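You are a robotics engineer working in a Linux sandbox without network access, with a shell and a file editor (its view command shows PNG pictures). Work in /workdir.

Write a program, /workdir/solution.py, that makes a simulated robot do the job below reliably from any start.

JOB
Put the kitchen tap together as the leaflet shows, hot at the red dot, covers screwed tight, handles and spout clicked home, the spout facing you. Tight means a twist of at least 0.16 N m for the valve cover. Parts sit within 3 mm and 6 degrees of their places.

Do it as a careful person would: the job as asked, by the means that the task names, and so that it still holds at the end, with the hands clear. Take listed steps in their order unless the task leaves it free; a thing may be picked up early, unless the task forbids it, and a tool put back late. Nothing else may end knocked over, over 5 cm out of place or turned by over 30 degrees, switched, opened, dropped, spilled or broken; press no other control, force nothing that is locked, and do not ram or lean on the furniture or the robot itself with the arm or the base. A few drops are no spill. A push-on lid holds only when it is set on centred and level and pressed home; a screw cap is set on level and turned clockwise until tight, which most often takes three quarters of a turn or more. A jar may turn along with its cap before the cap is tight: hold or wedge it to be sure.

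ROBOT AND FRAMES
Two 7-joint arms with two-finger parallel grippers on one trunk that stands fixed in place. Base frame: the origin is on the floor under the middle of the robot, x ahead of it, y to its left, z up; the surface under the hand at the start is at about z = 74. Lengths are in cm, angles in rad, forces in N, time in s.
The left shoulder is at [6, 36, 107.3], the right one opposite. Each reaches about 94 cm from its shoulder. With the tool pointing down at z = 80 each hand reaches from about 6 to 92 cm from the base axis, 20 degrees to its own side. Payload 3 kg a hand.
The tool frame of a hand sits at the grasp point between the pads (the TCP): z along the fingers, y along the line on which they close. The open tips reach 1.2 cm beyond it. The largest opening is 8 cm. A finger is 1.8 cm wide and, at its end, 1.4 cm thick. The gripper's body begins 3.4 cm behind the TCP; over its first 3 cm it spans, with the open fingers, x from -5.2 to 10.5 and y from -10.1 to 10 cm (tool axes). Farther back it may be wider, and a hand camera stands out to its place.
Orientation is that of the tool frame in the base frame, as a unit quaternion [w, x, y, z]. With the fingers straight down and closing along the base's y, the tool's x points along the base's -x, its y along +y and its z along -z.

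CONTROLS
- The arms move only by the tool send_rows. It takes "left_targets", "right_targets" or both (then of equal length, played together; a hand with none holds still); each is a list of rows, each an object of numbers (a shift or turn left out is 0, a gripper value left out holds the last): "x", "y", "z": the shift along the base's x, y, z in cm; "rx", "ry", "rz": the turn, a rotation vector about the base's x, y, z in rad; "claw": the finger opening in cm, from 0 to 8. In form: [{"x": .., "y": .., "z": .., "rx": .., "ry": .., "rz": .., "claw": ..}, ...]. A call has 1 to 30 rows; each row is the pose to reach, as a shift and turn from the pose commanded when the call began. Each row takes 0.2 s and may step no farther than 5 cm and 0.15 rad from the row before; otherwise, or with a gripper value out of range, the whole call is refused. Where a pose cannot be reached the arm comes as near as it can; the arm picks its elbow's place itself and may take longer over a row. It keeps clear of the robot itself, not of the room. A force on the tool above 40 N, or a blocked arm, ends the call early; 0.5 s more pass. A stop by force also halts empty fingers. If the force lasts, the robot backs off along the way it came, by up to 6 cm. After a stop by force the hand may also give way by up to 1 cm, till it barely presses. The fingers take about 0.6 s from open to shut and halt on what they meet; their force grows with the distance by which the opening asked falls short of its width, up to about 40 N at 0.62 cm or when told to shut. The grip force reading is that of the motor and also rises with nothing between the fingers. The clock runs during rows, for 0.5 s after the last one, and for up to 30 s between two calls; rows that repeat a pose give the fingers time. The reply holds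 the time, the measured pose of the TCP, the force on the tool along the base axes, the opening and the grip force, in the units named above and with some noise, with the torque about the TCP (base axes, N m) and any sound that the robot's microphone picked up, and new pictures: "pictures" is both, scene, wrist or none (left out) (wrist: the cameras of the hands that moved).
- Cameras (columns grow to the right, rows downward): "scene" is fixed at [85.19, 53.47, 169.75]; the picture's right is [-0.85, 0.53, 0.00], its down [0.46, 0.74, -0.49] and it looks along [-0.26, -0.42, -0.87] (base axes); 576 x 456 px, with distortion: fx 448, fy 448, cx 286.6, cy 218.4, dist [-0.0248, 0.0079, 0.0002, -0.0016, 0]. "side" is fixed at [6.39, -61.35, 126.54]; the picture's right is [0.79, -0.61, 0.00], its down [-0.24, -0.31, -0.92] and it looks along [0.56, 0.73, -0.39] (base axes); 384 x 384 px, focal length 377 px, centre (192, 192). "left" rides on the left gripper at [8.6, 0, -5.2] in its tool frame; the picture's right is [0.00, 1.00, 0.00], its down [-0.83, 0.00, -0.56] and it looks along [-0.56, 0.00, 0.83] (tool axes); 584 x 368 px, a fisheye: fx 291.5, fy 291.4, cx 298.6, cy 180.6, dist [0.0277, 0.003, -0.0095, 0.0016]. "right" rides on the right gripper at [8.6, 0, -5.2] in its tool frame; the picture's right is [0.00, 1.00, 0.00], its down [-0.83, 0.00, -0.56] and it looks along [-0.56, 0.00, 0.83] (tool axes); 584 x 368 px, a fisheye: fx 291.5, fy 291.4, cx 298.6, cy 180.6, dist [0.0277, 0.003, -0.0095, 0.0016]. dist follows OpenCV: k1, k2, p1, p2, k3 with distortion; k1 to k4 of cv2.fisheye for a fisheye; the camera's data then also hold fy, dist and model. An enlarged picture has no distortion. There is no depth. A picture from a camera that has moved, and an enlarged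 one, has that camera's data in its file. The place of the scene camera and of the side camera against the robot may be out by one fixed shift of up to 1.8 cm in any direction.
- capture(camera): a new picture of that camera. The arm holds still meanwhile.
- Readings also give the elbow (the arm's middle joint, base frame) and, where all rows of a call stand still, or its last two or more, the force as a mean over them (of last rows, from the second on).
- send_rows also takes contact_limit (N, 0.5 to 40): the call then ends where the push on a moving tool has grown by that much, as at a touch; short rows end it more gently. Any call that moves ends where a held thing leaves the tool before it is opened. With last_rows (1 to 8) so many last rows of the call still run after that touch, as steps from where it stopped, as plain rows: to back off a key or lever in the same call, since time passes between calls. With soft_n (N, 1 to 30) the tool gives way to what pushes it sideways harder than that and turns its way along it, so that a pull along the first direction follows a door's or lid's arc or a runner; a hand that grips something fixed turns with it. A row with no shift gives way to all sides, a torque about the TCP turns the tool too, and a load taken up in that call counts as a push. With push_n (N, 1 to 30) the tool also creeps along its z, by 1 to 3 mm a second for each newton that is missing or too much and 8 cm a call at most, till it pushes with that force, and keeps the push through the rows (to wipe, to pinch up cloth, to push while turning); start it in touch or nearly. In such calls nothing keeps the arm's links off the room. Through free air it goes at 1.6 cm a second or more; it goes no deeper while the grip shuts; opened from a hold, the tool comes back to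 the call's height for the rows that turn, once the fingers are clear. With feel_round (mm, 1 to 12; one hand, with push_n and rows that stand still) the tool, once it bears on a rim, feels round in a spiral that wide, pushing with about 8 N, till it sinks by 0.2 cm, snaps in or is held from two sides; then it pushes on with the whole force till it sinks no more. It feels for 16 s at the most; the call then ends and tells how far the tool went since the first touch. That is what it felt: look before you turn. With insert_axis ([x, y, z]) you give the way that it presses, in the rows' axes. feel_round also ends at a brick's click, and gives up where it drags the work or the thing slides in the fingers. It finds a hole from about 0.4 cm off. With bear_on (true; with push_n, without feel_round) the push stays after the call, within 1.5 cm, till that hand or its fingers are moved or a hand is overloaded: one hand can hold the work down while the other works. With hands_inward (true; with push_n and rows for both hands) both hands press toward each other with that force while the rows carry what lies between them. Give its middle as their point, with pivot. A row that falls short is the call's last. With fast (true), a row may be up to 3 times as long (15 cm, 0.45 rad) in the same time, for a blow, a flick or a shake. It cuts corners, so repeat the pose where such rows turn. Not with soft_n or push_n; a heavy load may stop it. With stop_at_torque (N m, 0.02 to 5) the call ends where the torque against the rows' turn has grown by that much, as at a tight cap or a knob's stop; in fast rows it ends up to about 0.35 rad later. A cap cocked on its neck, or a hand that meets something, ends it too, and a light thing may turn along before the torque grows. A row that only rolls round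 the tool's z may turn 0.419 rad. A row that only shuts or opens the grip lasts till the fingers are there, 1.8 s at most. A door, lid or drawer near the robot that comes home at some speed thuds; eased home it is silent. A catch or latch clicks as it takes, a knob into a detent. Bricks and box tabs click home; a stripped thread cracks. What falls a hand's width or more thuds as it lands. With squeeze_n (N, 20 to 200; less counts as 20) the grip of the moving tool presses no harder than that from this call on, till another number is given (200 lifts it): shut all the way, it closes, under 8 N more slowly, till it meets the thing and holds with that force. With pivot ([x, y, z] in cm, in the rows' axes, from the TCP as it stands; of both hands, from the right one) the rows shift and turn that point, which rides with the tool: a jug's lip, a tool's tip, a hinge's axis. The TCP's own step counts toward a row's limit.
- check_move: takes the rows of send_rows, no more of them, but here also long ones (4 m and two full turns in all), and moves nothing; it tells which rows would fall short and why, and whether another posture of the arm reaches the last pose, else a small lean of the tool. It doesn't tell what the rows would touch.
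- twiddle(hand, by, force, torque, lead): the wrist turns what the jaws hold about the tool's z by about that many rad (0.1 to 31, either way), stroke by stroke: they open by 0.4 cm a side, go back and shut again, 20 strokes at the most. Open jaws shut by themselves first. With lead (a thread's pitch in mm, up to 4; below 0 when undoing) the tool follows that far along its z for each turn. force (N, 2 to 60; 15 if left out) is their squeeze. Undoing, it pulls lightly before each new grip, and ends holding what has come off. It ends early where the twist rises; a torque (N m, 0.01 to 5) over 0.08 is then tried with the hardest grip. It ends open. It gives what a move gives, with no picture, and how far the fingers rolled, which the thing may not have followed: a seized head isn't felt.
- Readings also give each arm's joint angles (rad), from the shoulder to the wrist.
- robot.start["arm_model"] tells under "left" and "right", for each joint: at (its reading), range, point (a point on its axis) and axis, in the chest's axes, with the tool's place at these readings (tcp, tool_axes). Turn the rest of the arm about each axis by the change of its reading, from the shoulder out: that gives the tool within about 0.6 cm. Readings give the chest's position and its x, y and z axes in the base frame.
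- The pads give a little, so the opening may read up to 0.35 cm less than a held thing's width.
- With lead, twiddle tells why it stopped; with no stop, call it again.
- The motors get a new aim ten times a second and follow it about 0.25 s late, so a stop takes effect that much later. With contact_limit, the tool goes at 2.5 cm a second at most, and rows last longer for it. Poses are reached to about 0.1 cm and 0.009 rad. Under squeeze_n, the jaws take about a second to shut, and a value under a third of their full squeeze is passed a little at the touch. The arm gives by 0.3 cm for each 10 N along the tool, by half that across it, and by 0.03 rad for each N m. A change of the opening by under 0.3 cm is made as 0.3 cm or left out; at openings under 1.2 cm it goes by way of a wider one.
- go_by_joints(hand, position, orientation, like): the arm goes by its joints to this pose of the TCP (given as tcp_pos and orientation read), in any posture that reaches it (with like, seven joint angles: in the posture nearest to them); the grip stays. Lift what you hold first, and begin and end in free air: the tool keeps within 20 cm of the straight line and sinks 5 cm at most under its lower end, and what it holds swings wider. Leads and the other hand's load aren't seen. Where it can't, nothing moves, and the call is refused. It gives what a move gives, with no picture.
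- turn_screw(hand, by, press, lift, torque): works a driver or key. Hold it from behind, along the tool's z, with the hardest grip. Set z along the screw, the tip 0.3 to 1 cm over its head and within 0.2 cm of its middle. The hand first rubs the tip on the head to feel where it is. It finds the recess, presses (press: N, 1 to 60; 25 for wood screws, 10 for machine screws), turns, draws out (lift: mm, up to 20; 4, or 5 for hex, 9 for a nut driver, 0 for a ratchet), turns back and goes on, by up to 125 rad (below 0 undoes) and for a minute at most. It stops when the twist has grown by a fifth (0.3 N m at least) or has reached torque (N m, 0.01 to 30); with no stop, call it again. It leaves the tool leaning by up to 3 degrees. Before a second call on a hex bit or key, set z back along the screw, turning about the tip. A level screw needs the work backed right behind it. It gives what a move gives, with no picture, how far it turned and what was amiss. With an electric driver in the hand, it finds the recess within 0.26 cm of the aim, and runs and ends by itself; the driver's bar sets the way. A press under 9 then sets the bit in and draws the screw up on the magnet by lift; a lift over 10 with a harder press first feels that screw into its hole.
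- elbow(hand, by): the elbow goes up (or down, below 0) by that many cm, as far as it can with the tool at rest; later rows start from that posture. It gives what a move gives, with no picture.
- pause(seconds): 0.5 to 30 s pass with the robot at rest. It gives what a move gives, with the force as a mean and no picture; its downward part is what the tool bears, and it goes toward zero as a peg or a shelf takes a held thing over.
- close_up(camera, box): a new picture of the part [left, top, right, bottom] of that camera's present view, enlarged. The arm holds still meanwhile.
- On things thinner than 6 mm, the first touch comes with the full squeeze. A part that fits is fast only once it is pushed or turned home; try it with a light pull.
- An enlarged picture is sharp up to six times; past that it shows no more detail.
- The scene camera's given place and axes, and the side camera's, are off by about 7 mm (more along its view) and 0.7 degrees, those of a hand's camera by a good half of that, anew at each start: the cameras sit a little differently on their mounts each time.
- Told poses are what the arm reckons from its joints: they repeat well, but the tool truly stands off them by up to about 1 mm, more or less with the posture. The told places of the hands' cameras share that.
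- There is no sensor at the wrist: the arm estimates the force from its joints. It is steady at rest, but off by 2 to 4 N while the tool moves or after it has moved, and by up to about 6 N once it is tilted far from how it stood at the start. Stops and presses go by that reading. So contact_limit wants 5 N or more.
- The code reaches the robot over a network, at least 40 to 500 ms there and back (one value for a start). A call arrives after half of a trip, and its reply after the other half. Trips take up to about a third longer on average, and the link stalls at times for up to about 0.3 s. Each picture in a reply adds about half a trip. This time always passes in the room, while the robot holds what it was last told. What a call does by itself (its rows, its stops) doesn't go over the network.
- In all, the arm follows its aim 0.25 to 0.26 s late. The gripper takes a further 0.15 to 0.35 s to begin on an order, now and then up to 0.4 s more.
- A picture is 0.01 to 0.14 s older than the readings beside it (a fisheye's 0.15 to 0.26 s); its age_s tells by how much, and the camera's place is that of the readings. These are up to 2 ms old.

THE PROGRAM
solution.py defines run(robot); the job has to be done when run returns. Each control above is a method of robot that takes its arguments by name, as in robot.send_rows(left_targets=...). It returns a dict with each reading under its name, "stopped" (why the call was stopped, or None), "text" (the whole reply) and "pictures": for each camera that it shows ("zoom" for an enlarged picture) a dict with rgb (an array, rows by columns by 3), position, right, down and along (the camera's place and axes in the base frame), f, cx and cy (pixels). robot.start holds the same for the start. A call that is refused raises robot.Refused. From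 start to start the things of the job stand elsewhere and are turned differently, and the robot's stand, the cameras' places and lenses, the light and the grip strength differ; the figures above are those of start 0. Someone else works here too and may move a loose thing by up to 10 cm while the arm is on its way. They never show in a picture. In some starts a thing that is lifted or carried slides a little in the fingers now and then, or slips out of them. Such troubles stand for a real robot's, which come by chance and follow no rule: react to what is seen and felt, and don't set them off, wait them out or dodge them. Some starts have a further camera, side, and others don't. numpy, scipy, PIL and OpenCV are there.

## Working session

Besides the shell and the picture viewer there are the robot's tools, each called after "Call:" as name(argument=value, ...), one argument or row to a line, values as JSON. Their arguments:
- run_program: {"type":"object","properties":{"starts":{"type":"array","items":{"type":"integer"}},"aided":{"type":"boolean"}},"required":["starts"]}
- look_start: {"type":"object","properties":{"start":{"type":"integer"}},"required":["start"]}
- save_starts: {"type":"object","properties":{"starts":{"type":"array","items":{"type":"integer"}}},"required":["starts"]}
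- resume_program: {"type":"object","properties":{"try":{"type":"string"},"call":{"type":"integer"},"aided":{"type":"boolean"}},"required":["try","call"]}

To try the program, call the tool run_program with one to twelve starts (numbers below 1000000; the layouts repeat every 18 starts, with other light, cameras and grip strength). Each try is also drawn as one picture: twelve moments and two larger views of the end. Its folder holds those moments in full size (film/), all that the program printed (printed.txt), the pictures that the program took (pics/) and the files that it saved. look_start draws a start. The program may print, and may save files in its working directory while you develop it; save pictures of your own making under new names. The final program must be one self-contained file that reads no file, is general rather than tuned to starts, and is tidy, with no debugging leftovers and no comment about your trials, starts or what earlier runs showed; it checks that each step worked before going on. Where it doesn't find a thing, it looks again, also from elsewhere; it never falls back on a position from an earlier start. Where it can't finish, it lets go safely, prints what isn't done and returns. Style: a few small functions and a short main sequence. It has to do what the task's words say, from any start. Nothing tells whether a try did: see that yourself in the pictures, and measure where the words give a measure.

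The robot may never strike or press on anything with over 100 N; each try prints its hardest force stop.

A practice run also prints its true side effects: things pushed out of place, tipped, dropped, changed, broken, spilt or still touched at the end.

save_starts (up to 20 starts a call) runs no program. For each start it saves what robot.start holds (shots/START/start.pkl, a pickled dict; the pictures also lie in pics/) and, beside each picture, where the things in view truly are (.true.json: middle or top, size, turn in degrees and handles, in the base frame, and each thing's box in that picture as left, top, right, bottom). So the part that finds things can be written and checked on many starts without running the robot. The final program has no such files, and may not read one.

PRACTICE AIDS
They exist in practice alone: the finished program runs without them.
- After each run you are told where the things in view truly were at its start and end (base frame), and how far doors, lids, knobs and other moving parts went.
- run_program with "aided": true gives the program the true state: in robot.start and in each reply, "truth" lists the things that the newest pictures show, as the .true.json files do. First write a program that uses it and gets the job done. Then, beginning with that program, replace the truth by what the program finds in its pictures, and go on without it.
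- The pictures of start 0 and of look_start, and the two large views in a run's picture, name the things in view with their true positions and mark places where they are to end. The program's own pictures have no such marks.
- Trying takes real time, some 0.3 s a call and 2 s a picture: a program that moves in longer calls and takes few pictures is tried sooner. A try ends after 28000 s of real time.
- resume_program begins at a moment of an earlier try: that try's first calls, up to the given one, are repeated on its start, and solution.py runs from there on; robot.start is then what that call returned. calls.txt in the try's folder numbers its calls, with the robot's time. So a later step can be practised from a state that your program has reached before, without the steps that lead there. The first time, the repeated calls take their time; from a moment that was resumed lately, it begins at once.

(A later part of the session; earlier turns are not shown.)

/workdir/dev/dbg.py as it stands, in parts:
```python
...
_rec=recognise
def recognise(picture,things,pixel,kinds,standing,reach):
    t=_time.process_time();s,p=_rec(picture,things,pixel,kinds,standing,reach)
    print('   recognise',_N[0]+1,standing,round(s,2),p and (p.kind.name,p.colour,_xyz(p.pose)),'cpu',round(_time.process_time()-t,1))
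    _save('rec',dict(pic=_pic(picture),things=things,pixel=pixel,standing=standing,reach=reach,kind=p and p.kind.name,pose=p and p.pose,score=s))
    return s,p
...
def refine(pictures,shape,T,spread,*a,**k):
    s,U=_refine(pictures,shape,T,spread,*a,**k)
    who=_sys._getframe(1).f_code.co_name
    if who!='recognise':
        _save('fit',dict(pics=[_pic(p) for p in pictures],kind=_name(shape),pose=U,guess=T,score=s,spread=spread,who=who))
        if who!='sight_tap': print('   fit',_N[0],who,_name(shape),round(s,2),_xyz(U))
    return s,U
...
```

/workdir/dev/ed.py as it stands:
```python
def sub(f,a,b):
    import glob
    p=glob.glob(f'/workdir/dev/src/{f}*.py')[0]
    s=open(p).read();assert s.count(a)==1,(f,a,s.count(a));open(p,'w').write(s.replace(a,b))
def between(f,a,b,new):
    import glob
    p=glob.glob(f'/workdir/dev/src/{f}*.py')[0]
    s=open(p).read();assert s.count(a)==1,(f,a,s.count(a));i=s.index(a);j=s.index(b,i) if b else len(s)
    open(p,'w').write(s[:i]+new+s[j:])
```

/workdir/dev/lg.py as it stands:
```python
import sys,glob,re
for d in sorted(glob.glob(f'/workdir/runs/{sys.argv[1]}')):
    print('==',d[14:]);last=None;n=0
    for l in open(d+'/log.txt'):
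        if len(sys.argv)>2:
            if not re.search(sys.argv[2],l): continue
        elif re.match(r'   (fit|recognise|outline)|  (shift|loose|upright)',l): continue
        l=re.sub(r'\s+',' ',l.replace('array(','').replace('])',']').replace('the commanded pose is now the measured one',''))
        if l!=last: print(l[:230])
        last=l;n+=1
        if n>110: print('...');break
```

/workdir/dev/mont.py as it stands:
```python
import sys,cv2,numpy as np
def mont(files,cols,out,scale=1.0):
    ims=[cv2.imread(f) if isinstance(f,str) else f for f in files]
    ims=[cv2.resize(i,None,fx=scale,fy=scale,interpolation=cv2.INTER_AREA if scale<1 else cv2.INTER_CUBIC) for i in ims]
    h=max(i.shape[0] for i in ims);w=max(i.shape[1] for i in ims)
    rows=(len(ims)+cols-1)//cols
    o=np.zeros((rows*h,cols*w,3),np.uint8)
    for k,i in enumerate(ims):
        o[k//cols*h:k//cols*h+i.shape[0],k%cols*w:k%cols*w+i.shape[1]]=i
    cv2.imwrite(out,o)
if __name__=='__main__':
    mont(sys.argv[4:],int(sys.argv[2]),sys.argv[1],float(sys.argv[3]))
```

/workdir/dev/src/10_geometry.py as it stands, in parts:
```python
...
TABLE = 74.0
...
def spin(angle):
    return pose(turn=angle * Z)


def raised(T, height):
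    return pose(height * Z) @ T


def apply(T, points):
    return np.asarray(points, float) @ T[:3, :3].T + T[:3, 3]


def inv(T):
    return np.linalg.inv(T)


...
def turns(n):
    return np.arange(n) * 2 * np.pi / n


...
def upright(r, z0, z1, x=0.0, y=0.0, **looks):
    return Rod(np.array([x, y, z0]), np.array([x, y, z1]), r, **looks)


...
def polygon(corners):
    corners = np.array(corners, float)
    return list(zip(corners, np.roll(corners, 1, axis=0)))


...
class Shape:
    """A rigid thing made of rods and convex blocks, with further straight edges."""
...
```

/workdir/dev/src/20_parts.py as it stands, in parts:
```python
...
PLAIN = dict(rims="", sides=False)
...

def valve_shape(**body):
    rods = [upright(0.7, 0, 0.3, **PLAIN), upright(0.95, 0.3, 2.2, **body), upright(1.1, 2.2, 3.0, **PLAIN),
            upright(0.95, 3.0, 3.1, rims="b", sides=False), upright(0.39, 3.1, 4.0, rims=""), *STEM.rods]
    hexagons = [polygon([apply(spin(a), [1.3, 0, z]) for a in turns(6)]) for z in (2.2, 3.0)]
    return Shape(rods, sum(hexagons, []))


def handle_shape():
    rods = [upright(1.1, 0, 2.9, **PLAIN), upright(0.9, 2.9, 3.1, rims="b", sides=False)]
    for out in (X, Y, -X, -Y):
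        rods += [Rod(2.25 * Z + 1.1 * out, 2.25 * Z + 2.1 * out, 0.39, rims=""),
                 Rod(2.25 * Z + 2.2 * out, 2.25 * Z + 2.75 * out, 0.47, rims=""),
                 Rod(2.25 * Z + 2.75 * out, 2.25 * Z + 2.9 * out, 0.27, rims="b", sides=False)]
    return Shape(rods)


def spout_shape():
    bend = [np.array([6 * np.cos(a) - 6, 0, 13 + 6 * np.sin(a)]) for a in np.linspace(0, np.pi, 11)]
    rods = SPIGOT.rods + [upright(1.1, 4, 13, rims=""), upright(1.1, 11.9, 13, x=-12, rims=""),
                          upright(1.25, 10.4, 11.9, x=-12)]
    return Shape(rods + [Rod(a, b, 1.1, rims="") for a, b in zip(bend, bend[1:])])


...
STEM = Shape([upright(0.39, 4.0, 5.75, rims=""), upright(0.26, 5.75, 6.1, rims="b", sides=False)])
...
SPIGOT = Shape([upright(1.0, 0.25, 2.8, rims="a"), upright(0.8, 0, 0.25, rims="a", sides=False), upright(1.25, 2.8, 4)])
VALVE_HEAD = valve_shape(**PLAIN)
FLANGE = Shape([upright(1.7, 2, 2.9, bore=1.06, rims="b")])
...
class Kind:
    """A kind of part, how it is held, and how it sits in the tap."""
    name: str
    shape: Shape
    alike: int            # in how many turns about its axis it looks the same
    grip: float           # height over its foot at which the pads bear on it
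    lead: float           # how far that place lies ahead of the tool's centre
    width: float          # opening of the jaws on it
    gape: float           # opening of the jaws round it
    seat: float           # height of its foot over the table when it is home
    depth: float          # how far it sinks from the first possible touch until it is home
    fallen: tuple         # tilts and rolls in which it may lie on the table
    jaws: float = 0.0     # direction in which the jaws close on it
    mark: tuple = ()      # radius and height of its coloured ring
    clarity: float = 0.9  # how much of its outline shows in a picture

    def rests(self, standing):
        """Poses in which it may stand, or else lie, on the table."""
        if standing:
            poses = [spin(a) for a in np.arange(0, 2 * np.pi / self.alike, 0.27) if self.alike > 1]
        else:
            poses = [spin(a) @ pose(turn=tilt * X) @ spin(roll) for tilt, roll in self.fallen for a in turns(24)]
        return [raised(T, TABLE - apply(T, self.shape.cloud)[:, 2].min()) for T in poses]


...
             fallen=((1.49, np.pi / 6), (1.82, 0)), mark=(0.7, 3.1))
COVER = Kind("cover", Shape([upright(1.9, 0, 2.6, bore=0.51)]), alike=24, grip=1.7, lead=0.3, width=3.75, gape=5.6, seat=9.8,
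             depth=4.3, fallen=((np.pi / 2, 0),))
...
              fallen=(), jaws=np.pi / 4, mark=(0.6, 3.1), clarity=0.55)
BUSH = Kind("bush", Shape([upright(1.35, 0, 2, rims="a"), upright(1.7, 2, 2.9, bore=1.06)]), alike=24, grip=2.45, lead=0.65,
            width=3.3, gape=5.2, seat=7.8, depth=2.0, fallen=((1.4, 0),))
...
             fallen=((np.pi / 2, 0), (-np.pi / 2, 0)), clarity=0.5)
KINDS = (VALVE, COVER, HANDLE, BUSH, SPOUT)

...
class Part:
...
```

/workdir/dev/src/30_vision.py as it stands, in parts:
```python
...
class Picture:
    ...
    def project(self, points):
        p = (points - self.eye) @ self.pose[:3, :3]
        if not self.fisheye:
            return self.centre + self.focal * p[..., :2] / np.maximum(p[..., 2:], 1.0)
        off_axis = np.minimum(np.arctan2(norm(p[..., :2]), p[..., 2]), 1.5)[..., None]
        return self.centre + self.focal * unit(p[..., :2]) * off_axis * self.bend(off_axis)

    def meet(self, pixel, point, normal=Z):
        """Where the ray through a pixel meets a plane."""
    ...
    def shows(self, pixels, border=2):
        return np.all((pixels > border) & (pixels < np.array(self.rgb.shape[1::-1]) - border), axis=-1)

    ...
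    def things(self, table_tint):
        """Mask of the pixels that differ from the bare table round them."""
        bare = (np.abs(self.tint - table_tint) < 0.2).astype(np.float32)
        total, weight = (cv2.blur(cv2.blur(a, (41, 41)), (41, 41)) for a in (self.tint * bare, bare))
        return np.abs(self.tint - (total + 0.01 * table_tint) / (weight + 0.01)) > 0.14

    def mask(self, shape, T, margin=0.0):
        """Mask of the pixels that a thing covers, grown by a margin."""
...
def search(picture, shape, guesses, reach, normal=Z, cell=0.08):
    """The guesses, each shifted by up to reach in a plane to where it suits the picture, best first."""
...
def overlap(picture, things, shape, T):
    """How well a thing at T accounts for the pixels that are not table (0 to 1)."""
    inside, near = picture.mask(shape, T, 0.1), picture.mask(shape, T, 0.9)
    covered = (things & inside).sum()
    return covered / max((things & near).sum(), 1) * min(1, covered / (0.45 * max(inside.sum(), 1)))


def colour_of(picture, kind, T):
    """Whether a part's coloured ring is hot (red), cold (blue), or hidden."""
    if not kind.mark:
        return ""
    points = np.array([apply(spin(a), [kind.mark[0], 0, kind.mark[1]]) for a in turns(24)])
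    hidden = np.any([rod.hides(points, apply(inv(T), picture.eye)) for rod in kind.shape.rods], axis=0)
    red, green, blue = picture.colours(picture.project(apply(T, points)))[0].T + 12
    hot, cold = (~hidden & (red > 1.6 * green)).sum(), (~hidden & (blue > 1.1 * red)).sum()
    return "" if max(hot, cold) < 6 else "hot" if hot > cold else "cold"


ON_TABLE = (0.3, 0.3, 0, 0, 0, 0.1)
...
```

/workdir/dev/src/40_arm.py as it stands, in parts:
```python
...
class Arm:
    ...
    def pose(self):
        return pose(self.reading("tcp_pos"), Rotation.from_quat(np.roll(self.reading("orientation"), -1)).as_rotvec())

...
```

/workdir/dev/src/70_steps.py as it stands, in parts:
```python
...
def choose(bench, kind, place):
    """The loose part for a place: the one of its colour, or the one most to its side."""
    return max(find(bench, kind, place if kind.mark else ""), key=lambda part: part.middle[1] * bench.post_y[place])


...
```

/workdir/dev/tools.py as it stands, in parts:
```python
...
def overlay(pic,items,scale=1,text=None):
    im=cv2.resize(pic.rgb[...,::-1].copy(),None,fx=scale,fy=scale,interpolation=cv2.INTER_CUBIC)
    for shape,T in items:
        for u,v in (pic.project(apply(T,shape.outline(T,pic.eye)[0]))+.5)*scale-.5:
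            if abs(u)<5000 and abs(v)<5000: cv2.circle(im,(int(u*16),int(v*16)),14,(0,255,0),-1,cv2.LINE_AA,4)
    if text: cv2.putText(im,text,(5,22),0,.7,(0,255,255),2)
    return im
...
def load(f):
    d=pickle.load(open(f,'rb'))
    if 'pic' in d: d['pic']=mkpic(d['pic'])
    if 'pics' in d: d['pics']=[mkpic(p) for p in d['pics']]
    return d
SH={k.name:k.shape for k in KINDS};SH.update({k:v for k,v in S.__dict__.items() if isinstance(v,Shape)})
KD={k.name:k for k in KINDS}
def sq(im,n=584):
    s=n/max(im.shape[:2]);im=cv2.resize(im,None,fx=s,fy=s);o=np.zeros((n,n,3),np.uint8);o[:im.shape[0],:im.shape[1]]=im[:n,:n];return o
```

```bash
cd /workdir/dev; python3 lg.py '016_start*' 'DROP|trouble|loose|14.9, 21' | sed "s/'name': //; s/'size'/sz/; s/'foot_top_z'/z/" | cut -c1-220; cat > t3.py <<'E'
from tools import *
ims=[]
for f in sorted(glob.glob(f'/workdir/runs/{sys.argv[1]}/*_drop.pkl')):
    d=load(f)
    if d['truth']['tilt']>5 and d['name'] not in sys.argv[2:]: ims.append(sq(overlay(d['pic'],[],text=f[14:-9]+f" {d['truth']['tilt']}"),400))
mont(ims,6,'/workdir/dev/a.png',.7)
E
python3 t3.py '016_*' spout
```

```text
== 016_start4
 outline (14.9, 21) 0.67 [95.4 -5. 74. 0. 0. ] 
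 outline (14.9, 21) 0.68 [95.4 -5.4 74. 0. -0.57] 
 loose [('bush', '', 55.5, -6.2), ('cover', '', 71.7, 23.6), ('cover', '', 81.2, 25.4), ('handle', 'hot', 56.1, -19.6), ('valve', 'hot', 86.2, -15.3), ('valve', 'cold', 84.6, -4.2), ('handle', 'cold', 51.0, -38.0), ('spo
trouble the right arm did not get there (stopped in row 5 (right hand): the held thing left the tool; ) 
DROP bush [55.54 -6.2 75.45] {'spout bush', 'centre': [56.7, 2.5, 75.6], sz: [3.4, 3.4, 2.9], 'yaw': -172.0, 'tilt': 80, z: [73.3, 77.9]} 
DROP handle [ 56.13 -19.65 75.55] {'hot tap handle', 'centre': [56.0, -17.3, 75.7], sz: [5.8, 5.8, 3.2], 'yaw': -69.0, 'tilt': 61, z: [71.4, 80.1]} 
DROP cover [71.68 23.64 75.3 ] {'valve cover', 'centre': [71.9, 25.7, 75.9], sz: [3.8, 3.8, 2.6], 'yaw': -180.0, 'tilt': 90, z: [73.3, 78.5]} 
DROP cover [81.21 25.42 75.3 ] {'valve cover', 'centre': [80.6, 21.6, 75.3], sz: [3.8, 3.8, 2.6], 'yaw': 34.0, 'tilt': 0, z: [74.0, 76.6]} 
DROP spout [ 84.3 -32.82 75.22] {'tap spout', 'centre': [84.6, -32.5, 75.2], sz: [2.5, 14.5, 20.1], 'yaw': -125.0, 'tilt': 91, z: [73.8, 76.6]} 
DROP valve [ 86.21 -15.3 77.05] {'hot tap valve', 'centre': [85.0, -9.3, 75.2], sz: [2.6, 2.3, 6.1], 'yaw': 164.0, 'tilt': 86, z: [73.3, 77.1]} 
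== 016_start5
 outline (14.9, 21) 0.69 [92.4 -0.81 74. 0. -2.86] 
 outline (14.9, 21) 0.7 [93.21 -0.65 74. 0. -2.29] 
 loose [('cover', '', 68.3, 35.3), ('bush', '', 57.7, -11.0), ('valve', 'hot', 63.9, 13.6), ('valve', 'cold', 64.3, 2.7), ('handle', 'hot', 59.5, -19.7), ('cover', '', 91.5, 26.7), ('handle', 'cold', 63.1, -29.9), ('spou
DROP bush [ 57.66 -10.98 75.45] {'spout bush', 'centre': [56.7, -5.4, 75.4], sz: [3.4, 3.4, 2.9], 'yaw': 109.0, 'tilt': 180, z: [74.0, 76.9]} 
DROP handle [ 59.51 -19.66 75.55] {'cold tap handle', 'centre': [63.1, -29.9, 75.6], sz: [5.8, 5.8, 3.2], 'yaw': 43.0, 'tilt': 0, z: [74.0, 77.2]} 
DROP handle [ 63.06 -29.85 75.55] {'cold tap handle', 'centre': [61.2, -12.2, 75.6], sz: [5.8, 5.8, 3.2], 'yaw': -35.0, 'tilt': 180, z: [74.0, 77.2]} 
DROP valve [63.9 13.62 77.05] {'hot tap valve', 'centre': [60.7, 20.9, 75.2], sz: [2.6, 2.3, 6.1], 'yaw': 178.0, 'tilt': 86, z: [73.8, 76.5]} 
DROP valve [64.32 2.67 77.05] {'cold tap valve', 'centre': [64.9, 7.7, 75.2], sz: [2.6, 2.3, 6.1], 'yaw': -1.0, 'tilt': 86, z: [73.8, 76.5]} 
DROP cover [68.34 35.26 75.3 ] {'valve cover', 'centre': [69.1, 32.8, 75.3], sz: [3.8, 3.8, 2.6], 'yaw': 107.0, 'tilt': 0, z: [74.0, 76.6]} 
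DROP spout [ 79.88 -31.23 75.22] {'tap spout', 'centre': [80.1, -31.2, 75.2], sz: [2.5, 14.5, 20.1], 'yaw': -129.0, 'tilt': 91, z: [73.8, 76.6]} 
DROP cover [91.46 26.75 75.3 ] {'valve cover', 'centre': [92.9, 27.7, 75.3], sz: [3.8, 3.8, 2.6], 'yaw': -160.0, 'tilt': 0, z: [74.0, 76.6]} 
== 016_start8
 outline (14.9, 21) 0.72 [84.41 -6.99 74. 0. -1.15] 
 outline (14.9, 21) 0.74 [84.8 -6.81 74. 0. -1.72] 
 loose [('bush', '', 43.0, -7.9), ('cover', '', 68.0, 42.4), ('valve', 'hot', 46.2, 27.9), ('valve', 'cold', 54.5, -3.2), ('handle', 'hot', 53.0, -19.6), ('cover', '', 78.9, 18.7), ('handle', 'cold', 56.3, -31.3), ('spou
trouble the bush is not where it was 
DROP valve [46.23 27.87 77.05] {'hot tap valve', 'centre': [50.0, 30.9, 75.2], sz: [2.6, 2.3, 6.1], 'yaw': -149.0, 'tilt': 86, z: [73.3, 77.1]} 
DROP handle [ 52.98 -19.64 75.55] {'cold tap handle', 'centre': [56.2, -31.3, 75.6], sz: [5.8, 5.8, 3.2], 'yaw': 94.0, 'tilt': 0, z: [74.0, 77.2]} 
trouble the valve is not where it was 
DROP handle [ 56.27 -31.3 75.55] {'cold tap handle', 'centre': [59.2, -33.7, 75.7], sz: [5.8, 5.8, 3.2], 'yaw': 68.0, 'tilt': 61, z: [71.4, 80.1]} 
DROP cover [67.99 42.44 75.3 ] {'valve cover', 'centre': [68.0, 42.4, 82.3], sz: [3.8, 3.8, 2.6], 'yaw': -89.0, 'tilt': 0, z: [81.0, 83.6]} 
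DROP spout [ 73.5 -27.35 75.22] {'tap spout', 'centre': [73.5, -27.5, 75.2], sz: [2.5, 14.5, 20.1], 'yaw': -133.0, 'tilt': 91, z: [73.8, 76.6]} 
trouble the left arm did not get there (out of reach) 
```

View /workdir/dev/a.png

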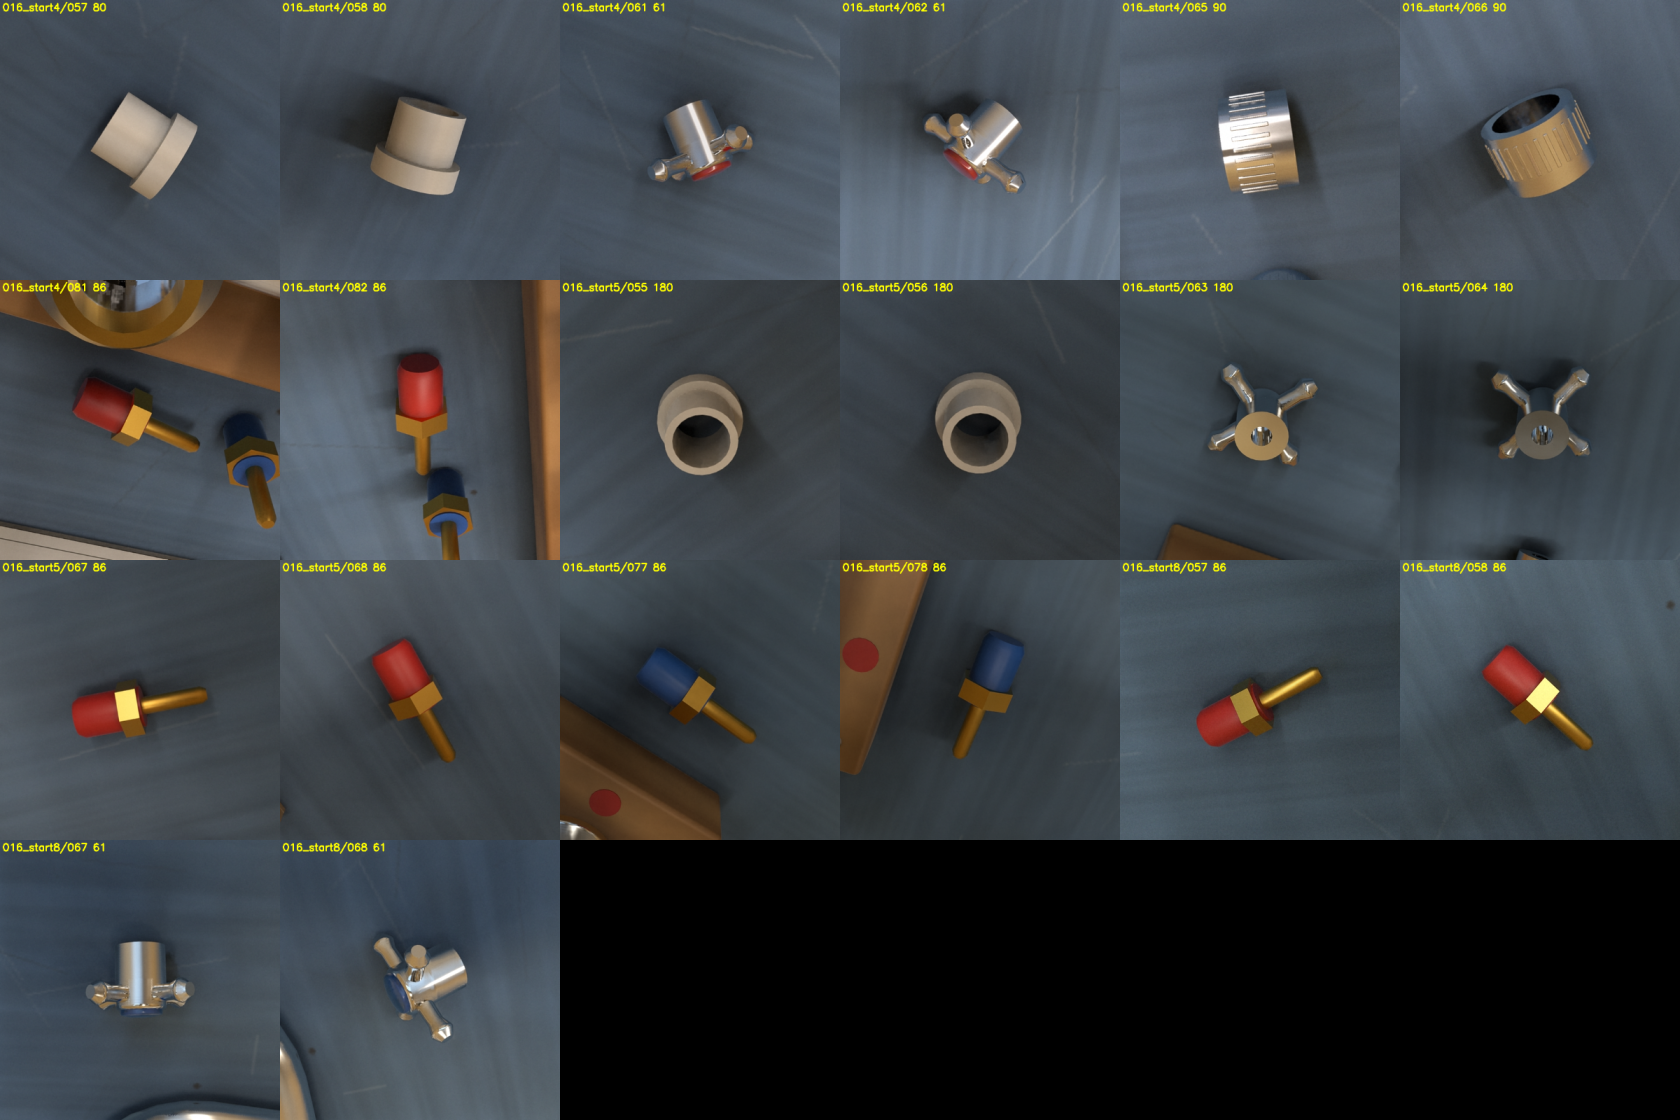

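```bash
cd /workdir/dev; python3 - <<'E'
from ed import *
sub('20','rods = [upright(1.1, 0, 2.9, **PLAIN), upright(0.9','rods = [upright(1.1, 0, 1.7, bore=0.43, rims="a"), upright(1.1, 1.7, 2.9, **PLAIN), upright(0.9')
between('20','VALVE = Kind(','KINDS =','''VALVE = Kind("valve", valve_shape(rims="a"), alike=6, grip=2.6, lead=0.9, width=2.2, gape=4.4, seat=8.47, depth=2.13,
             fallen=((1.49, np.pi / 6),), mark=(0.7, 3.1), clarity=0.8)
COVER = Kind("cover", Shape([upright(1.9, 0, 1.3, bore=1.45, rims="a"), upright(1.9, 1.3, 2.6, bore=0.51, rims="b")]),
             alike=24, grip=1.7, lead=0.3, width=3.75, gape=5.6, seat=9.8, depth=4.3, fallen=((np.pi / 2, 0), (np.pi, 0)))
HANDLE = Kind("handle", handle_shape(), alike=4, grip=2.25, lead=0.15, width=2.7, gape=5.0, seat=13.0, depth=1.5,
              fallen=((1.065, np.pi / 4), (np.pi, 0)), jaws=np.pi / 4, mark=(0.6, 3.1), clarity=0.55)
BUSH = Kind("bush", Shape([upright(1.35, 0, 2, bore=1.06, rims="a"), upright(1.7, 2, 2.9, bore=1.06)]), alike=24,
            grip=2.45, lead=0.65, width=3.3, gape=5.2, seat=7.8, depth=2.0, fallen=((1.4, 0), (np.pi, 0)))
SPOUT = Kind("spout", spout_shape(), alike=1, grip=12.4, lead=0.0, width=2.2, gape=5.0, seat=7.9, depth=2.8,
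             fallen=((np.pi / 2, 0), (np.pi / 2, np.pi)), clarity=0.5)
''')
between('20','    def rests(self','VALVE = Kind','''    def on_table(self, T):
        return raised(T, TABLE - apply(T, self.shape.cloud)[:, 2].min())

    def rests(self, tilt, roll):
        """Poses in which it rests on the table with a tilt and a roll, turned every way."""
        yaws = turns(24)[:24 // self.alike if np.sin(tilt) < 0.1 else 24]
        return [self.on_table(spin(a) @ pose(turn=tilt * X) @ spin(roll)) for a in yaws]


''')
between('30','def recognise(',None,'''def recognise(picture, things, pixel, ways, reach):
    """Score and part that suit the picture best near a pixel; ways lists kinds with a tilt and a roll."""
    found = [(0, None)]
    for kind, tilt, roll in ways:
        guesses, coarse = [], max(0.12, 0.035 * kind.shape.radius)
        for T in kind.rests(tilt, roll):
            middle = apply(T, kind.shape.middle)
            guesses.append(pose(picture.meet(pixel, middle) - middle) @ T)
        for T in search(picture, kind.shape, guesses, reach, cell=coarse)[:2]:
            T = refine([picture], kind.shape, T, ON_TABLE, reaches=(3 * coarse, 1.5 * coarse))[1]
            score, T = refine([picture], kind.shape, T, ON_TABLE)
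            score *= overlap(picture, things, kind.shape, T) / kind.clarity
            found.append((score, Part(kind, T, colour_of(picture, kind, T))))
    return max(found, key=lambda item: item[0])


''')
E
cat > t4.py <<'E'
from tools import *
from multiprocessing import Pool
WAYS=[(k,t,r) for k in KINDS[:4] for t,r in ((0,0),)+k.fallen]
def one(f):
    d=load(f);p=d['pic']
    if 'truth' in d:
        if d['name']=='spout' or d['truth']['centre'][2]>78: return
        th=p.things(d['tint']);px=p.project(np.array(d['truth']['centre'])+[.5,.3,0]);lab=(d['name'],d['truth']['tilt'])
        for k,T in d['fixed'].items(): th&=~p.mask(SH[k],T,.3)
    else:
        if d['kind']=='spout' or not d['standing'] or d['score']<.75: return
        th=d['things'];px=d['pixel'];lab=(d['kind'],0)
    r=[(recognise(p,th,px,[w],2),w) for w in WAYS];r.sort(key=lambda i:-i[0][0])
    ok=r[0][1][0].name==lab[0] and abs(np.degrees(r[0][1][1])-lab[1])<8
    return (ok,lab,f[14:-4],[(w[0].name,round(np.degrees(w[1])),round(s,2),q.colour) for (s,q),w in r[:2]])
if __name__=='__main__':
    fs=sorted(glob.glob('/workdir/runs/016_*/*_drop.pkl'))+sorted(glob.glob('/workdir/runs/01[56]_*/*_rec.pkl'))
    res=[r for r in Pool(2).map(one,fs) if r]
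    for r in res:
        if r[1][1]>5 or not r[0] or r[3][0][2]<.8 or r[3][1][2]>.75*r[3][0][2]: print(*r)
    for k in KINDS[:4]: print(k.name,np.percentile([r[3][0][2] for r in res if r[1]==(k.name,0)],[0,10,50,100]),'2nd',max(r[3][1][2] for r in res if r[1]==(k.name,0)))
E
time OMP_NUM_THREADS=1 python3 t4.py | sed 's/np.float64//g' | cut -c1-150
```

```text
True ('bush', 80) 016_start4/057_drop [('bush', 80, (1.27), ''), ('handle', 61, (0.42), 'cold')]
True ('bush', 80) 016_start4/058_drop [('bush', 80, (1.07), ''), ('handle', 61, (0.39), 'cold')]
True ('handle', 61) 016_start4/061_drop [('handle', 61, (1.25), 'hot'), ('bush', 80, (0.23), '')]
True ('handle', 61) 016_start4/062_drop [('handle', 61, (1.08), 'hot'), ('cover', 90, (0.28), '')]
True ('cover', 90) 016_start4/065_drop [('cover', 90, (0.94), ''), ('handle', 61, (0.39), '')]
True ('cover', 90) 016_start4/066_drop [('cover', 90, (0.99), ''), ('handle', 61, (0.33), 'cold')]
True ('valve', 86) 016_start4/081_drop [('valve', 85, (0.39), ''), ('bush', 80, (0.37), '')]
True ('valve', 86) 016_start4/082_drop [('valve', 85, (0.78), ''), ('cover', 90, (0.54), '')]
True ('bush', 180) 016_start5/055_drop [('bush', 180, (1.3), ''), ('bush', 0, (0.62), '')]
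True ('bush', 180) 016_start5/056_drop [('bush', 180, (1.32), ''), ('bush', 0, (0.66), '')]
True ('handle', 180) 016_start5/063_drop [('handle', 180, (0.95), ''), ('handle', 0, (0.43), '')]
True ('handle', 180) 016_start5/064_drop [('handle', 180, (0.8), ''), ('handle', 61, (0.53), 'cold')]
True ('valve', 86) 016_start5/067_drop [('valve', 85, (0.68), 'hot'), ('cover', 90, (0.27), '')]
True ('valve', 86) 016_start5/068_drop [('valve', 85, (0.66), ''), ('bush', 80, (0.43), '')]
True ('valve', 86) 016_start5/077_drop [('valve', 85, (0.56), ''), ('handle', 0, (0.34), 'cold')]
True ('valve', 86) 016_start5/078_drop [('valve', 85, (0.68), ''), ('bush', 80, (0.36), '')]
True ('valve', 86) 016_start8/057_drop [('valve', 85, (0.75), 'hot'), ('bush', 80, (0.24), '')]
True ('valve', 86) 016_start8/058_drop [('valve', 85, (0.37), ''), ('handle', 61, (0.3), 'hot')]
True ('handle', 61) 016_start8/067_drop [('handle', 61, (0.5), 'cold'), ('bush', 80, (0.26), '')]
True ('handle', 61) 016_start8/068_drop [('handle', 61, (0.9), 'cold'), ('handle', 180, (0.28), '')]
True ('handle', 0) 015_start3/084_rec [('handle', 0, (0.79), 'cold'), ('handle', 180, (0.44), '')]
True ('handle', 0) 016_start8/049_rec [('handle', 0, (0.78), 'cold'), ('handle', 180, (0.47), '')]
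valve [0.9  0.96 1.1  1.29] 2nd 0.42
cover [0.94  0.996 1.06  1.16 ] 2nd 0.79
handle [0.78  0.828 1.01  1.22 ] 2nd 0.59
bush [1.24  1.303 1.345 1.42 ] 2nd 0.51
real	1m15.668s
user	2m24.979s
sys	0m1.362s
```

```bash
cd /workdir/dev; cat > t5.py <<'E'
from tools import *
ims=[]
for n in ('4/081','4/082','5/067','5/068','5/077','5/078','8/057','8/058','8/067','8/068'):
    d=load(f'/workdir/runs/016_start{n}_drop.pkl');p=d['pic'];k=KD[d['name']]
    th=p.things(d['tint']);px=p.project(np.array(d['truth']['centre'])+[.5,.3,0])
    for a,T in d['fixed'].items(): th&=~p.mask(SH[a],T,.3)
    s,q=recognise(p,th,px,[(k,*k.fallen[0])],2)
    im=overlay(p,[(k.shape,q.pose)],text=f'{n} {s:.2f} {overlap(p,th,k.shape,q.pose):.2f} {q.colour}');h=im.shape[0]//5
    im[:40]=im[:40];im[h:h+40,h:]=im[:40,:-h]
    ims.append(sq(im[h:-h,h:-h],400))
mont(ims,5,'/workdir/dev/a.png',.9)
E
python3 t5.py
```

```text
(no output)
```

View /workdir/dev/a.png

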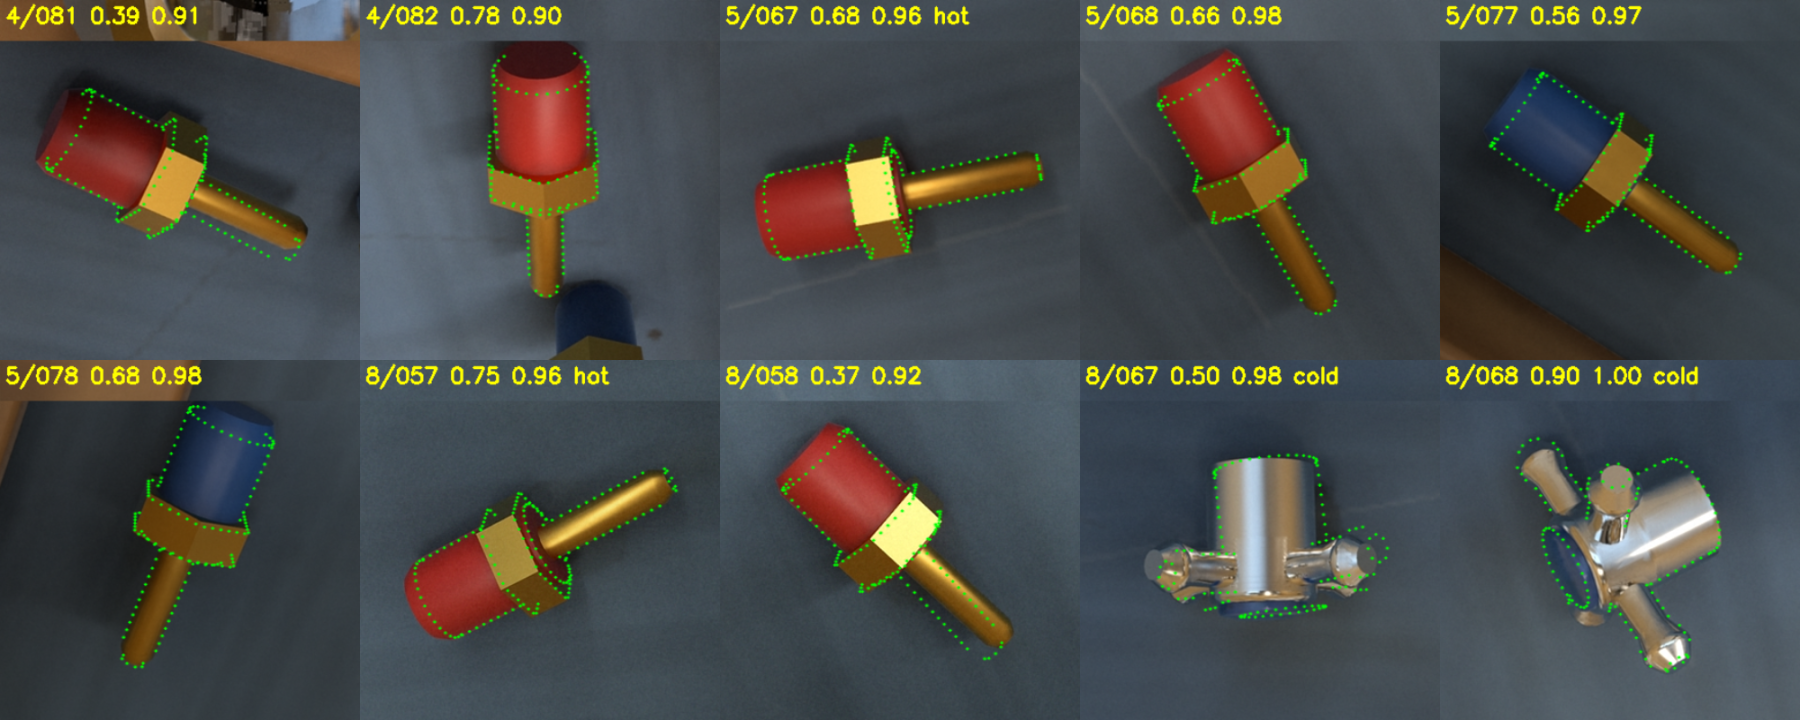

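```bash
cd /workdir/dev; python3 - <<'E'
from ed import *
between('20','def valve_shape','def handle_shape','''def valve_head():
    rods = [upright(1.1, 2.2, 3.0, **PLAIN), upright(0.95, 3.0, 3.1, rims="b", sides=False),
            upright(0.39, 3.1, 4.0, rims=""), *STEM.rods]
    lower, upper = ([apply(spin(a), [1.3, 0, z]) for a in turns(6)] for z in (2.2, 3.0))
    return rods, polygon(lower) + polygon(upper), list(zip(lower, upper))


def valve_shape():
    rods, hexagons, corners = valve_head()
    return Shape(rods + [upright(0.76, 0, 0.35, rims="a", sides=False), upright(0.95, 0.35, 2.2, rims="")], hexagons + corners)


''')
sub('20','VALVE_HEAD = valve_shape(**PLAIN)','VALVE_HEAD = Shape(*valve_head()[:2])')
sub('20','valve_shape(rims="a"), alike','valve_shape(), alike')
sub('20','mark=(0.7, 3.1)','marks=((0.7, 3.1), (0.96, 1.0))')
sub('20','mark=(0.6, 3.1)','marks=((0.6, 3.1),)')
sub('20','    mark: tuple = ()      # radius and height of its coloured ring','    marks: tuple = ()     # radii and heights of rings on which it is red or blue')
sub('30','    if not kind.mark:','    if not kind.marks:')
sub('30','[kind.mark[0], 0, kind.mark[1]]) for a in turns(24)]','[r, 0, z]) for r, z in kind.marks for a in turns(24)]')
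sub('30','''"""Whether a part's coloured ring is hot (red), cold (blue), or hidden."""''','''"""Whether a part is hot (red) or cold (blue), if that shows."""''')
sub('70','kind.mark else','kind.marks else')
sub('30','''            T = refine([picture], kind.shape, T, ON_TABLE, reaches=(3 * coarse, 1.5 * coarse))[1]
            score, T = refine([picture], kind.shape, T, ON_TABLE)
            score *= overlap(picture, things, kind.shape, T) / kind.clarity
''','''            score, T = settle(picture, things, kind, T, 3 * coarse)
''')
sub('30','def recognise(','''def settle(picture, things, kind, T, reach):
    """Score (about 1 if it is there) and pose of a part that rests on the table within reach of T."""
    middle, cell = pose(apply(T, kind.shape.middle)), max(0.08, 0.02 * kind.shape.radius)
    guesses = [middle @ spin(a) @ inv(middle) @ T for a in np.linspace(-0.16, 0.16, 9)]
    T = search(picture, kind.shape, guesses, reach, cell=cell)[0]
    score, T = refine([picture], kind.shape, T, ON_TABLE, reaches=(2 * cell, cell, 0.04, 0.03))
    return score * overlap(picture, things, kind.shape, T) / kind.clarity, T


def recognise(''')
E
time OMP_NUM_THREADS=1 python3 t4.py | sed 's/np.float64//g' | cut -c1-150 | grep -v "bush', 1\|cover', 90) 0"
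```

```text
True ('bush', 80) 016_start4/057_drop [('bush', 80, (1.27), ''), ('handle', 61, (0.42), 'cold')]
True ('bush', 80) 016_start4/058_drop [('bush', 80, (1.07), ''), ('cover', 90, (0.35), '')]
True ('handle', 61) 016_start4/061_drop [('handle', 61, (1.22), 'hot'), ('handle', 0, (0.28), '')]
True ('handle', 61) 016_start4/062_drop [('handle', 61, (1.12), 'hot'), ('bush', 80, (0.29), '')]
True ('valve', 86) 016_start4/081_drop [('valve', 85, (0.86), 'hot'), ('bush', 80, (0.36), '')]
True ('valve', 86) 016_start4/082_drop [('valve', 85, (0.89), 'hot'), ('cover', 90, (0.53), '')]
True ('handle', 180) 016_start5/063_drop [('handle', 180, (0.79), ''), ('handle', 61, (0.55), 'cold')]
True ('handle', 180) 016_start5/064_drop [('handle', 180, (0.84), ''), ('handle', 61, (0.54), 'cold')]
True ('valve', 86) 016_start5/067_drop [('valve', 85, (0.84), 'hot'), ('handle', 61, (0.3), 'cold')]
True ('valve', 86) 016_start5/068_drop [('valve', 85, (0.9), 'hot'), ('bush', 80, (0.46), '')]
True ('valve', 86) 016_start5/077_drop [('valve', 85, (0.93), 'cold'), ('handle', 0, (0.35), 'cold')]
True ('valve', 86) 016_start5/078_drop [('valve', 85, (0.86), 'cold'), ('bush', 80, (0.36), '')]
True ('valve', 86) 016_start8/057_drop [('valve', 85, (0.86), 'hot'), ('bush', 80, (0.26), '')]
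True ('valve', 86) 016_start8/058_drop [('valve', 85, (0.92), 'hot'), ('handle', 61, (0.3), 'hot')]
True ('handle', 61) 016_start8/067_drop [('handle', 61, (0.97), 'cold'), ('handle', 0, (0.29), 'cold')]
True ('handle', 61) 016_start8/068_drop [('handle', 61, (0.91), 'cold'), ('handle', 180, (0.33), '')]
True ('handle', 0) 015_start1/049_rec [('handle', 0, (0.71), 'cold'), ('handle', 180, (0.31), '')]
True ('handle', 0) 015_start3/084_rec [('handle', 0, (0.78), 'cold'), ('handle', 180, (0.6), '')]
True ('handle', 0) 016_start8/049_rec [('handle', 0, (0.75), 'cold'), ('handle', 180, (0.47), '')]
valve [0.83  0.992 1.06  1.19 ] 2nd 0.45
cover [0.93 1.01 1.07 1.16] 2nd 0.8
handle [0.71  0.804 1.01  1.23 ] 2nd 0.6
bush [1.23  1.302 1.345 1.42 ] 2nd 0.52
real	1m21.200s
user	2m37.677s
sys	0m1.258s
```

```bash
cd /workdir/dev; grep -h "check_load\|height_over" ../runs/01[45]_start*/log.txt | awk '{k=$3" "$4; a[k]=a[k]" "$5} END{for(k in a) print k":"a[k]}'; cat > t6.py <<'E'
from tools import *
ims=[]
for f in sorted(glob.glob(f'/workdir/runs/{sys.argv[1]}/*_fit.pkl')):
    d=pickle.load(open(f,'rb'))
    if d['who']==sys.argv[2] and d['kind'] in sys.argv[3:]:
        d=load(f);ims.append(sq(overlay(d['pics'][0],[(SH[d['kind']],d['pose'])],text=f[14:-8]+f" {d['score']:.2f}"),500))
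mont(ims,4,'/workdir/dev/a.png',.85)
E
python3 t6.py '015_start[123]' check_load handle
```

```text
check_load bush: 0.94 0.9 0.96 0.87 0.86 0.91
height_over_seat cover: 0.79 0.77 0.77 0.8 0.64 0.67 0.74 0.82 0.75
height_over_seat VALVE_HEAD: 0.92 0.93 0.88 0.77 0.93 0.92 0.81 0.88 0.92 1.0 0.99 0.83
height_over_seat handle: 0.78 0.72 0.8 0.79 0.73 0.7 0.73 0.73
check_load handle: 0.45 0.44 0.19 0.54 0.29 0.29 0.33 0.4 0.46 0.34
check_load cover: 0.96 0.99 0.92 0.84 0.93 0.83 0.95 0.97 0.92 0.93
check_load valve: 0.69 0.79 0.76 0.73 0.73 0.71 0.69 0.79 0.75 0.8 0.72 0.73 0.75 0.72 0.72 0.71 0.74 0.73 0.73 0.71 0.72 0.71 0.71
height_over_seat COLLAR: 0.86 0.76
height_over_seat FLANGE: 1.13 1.2 1.23
```

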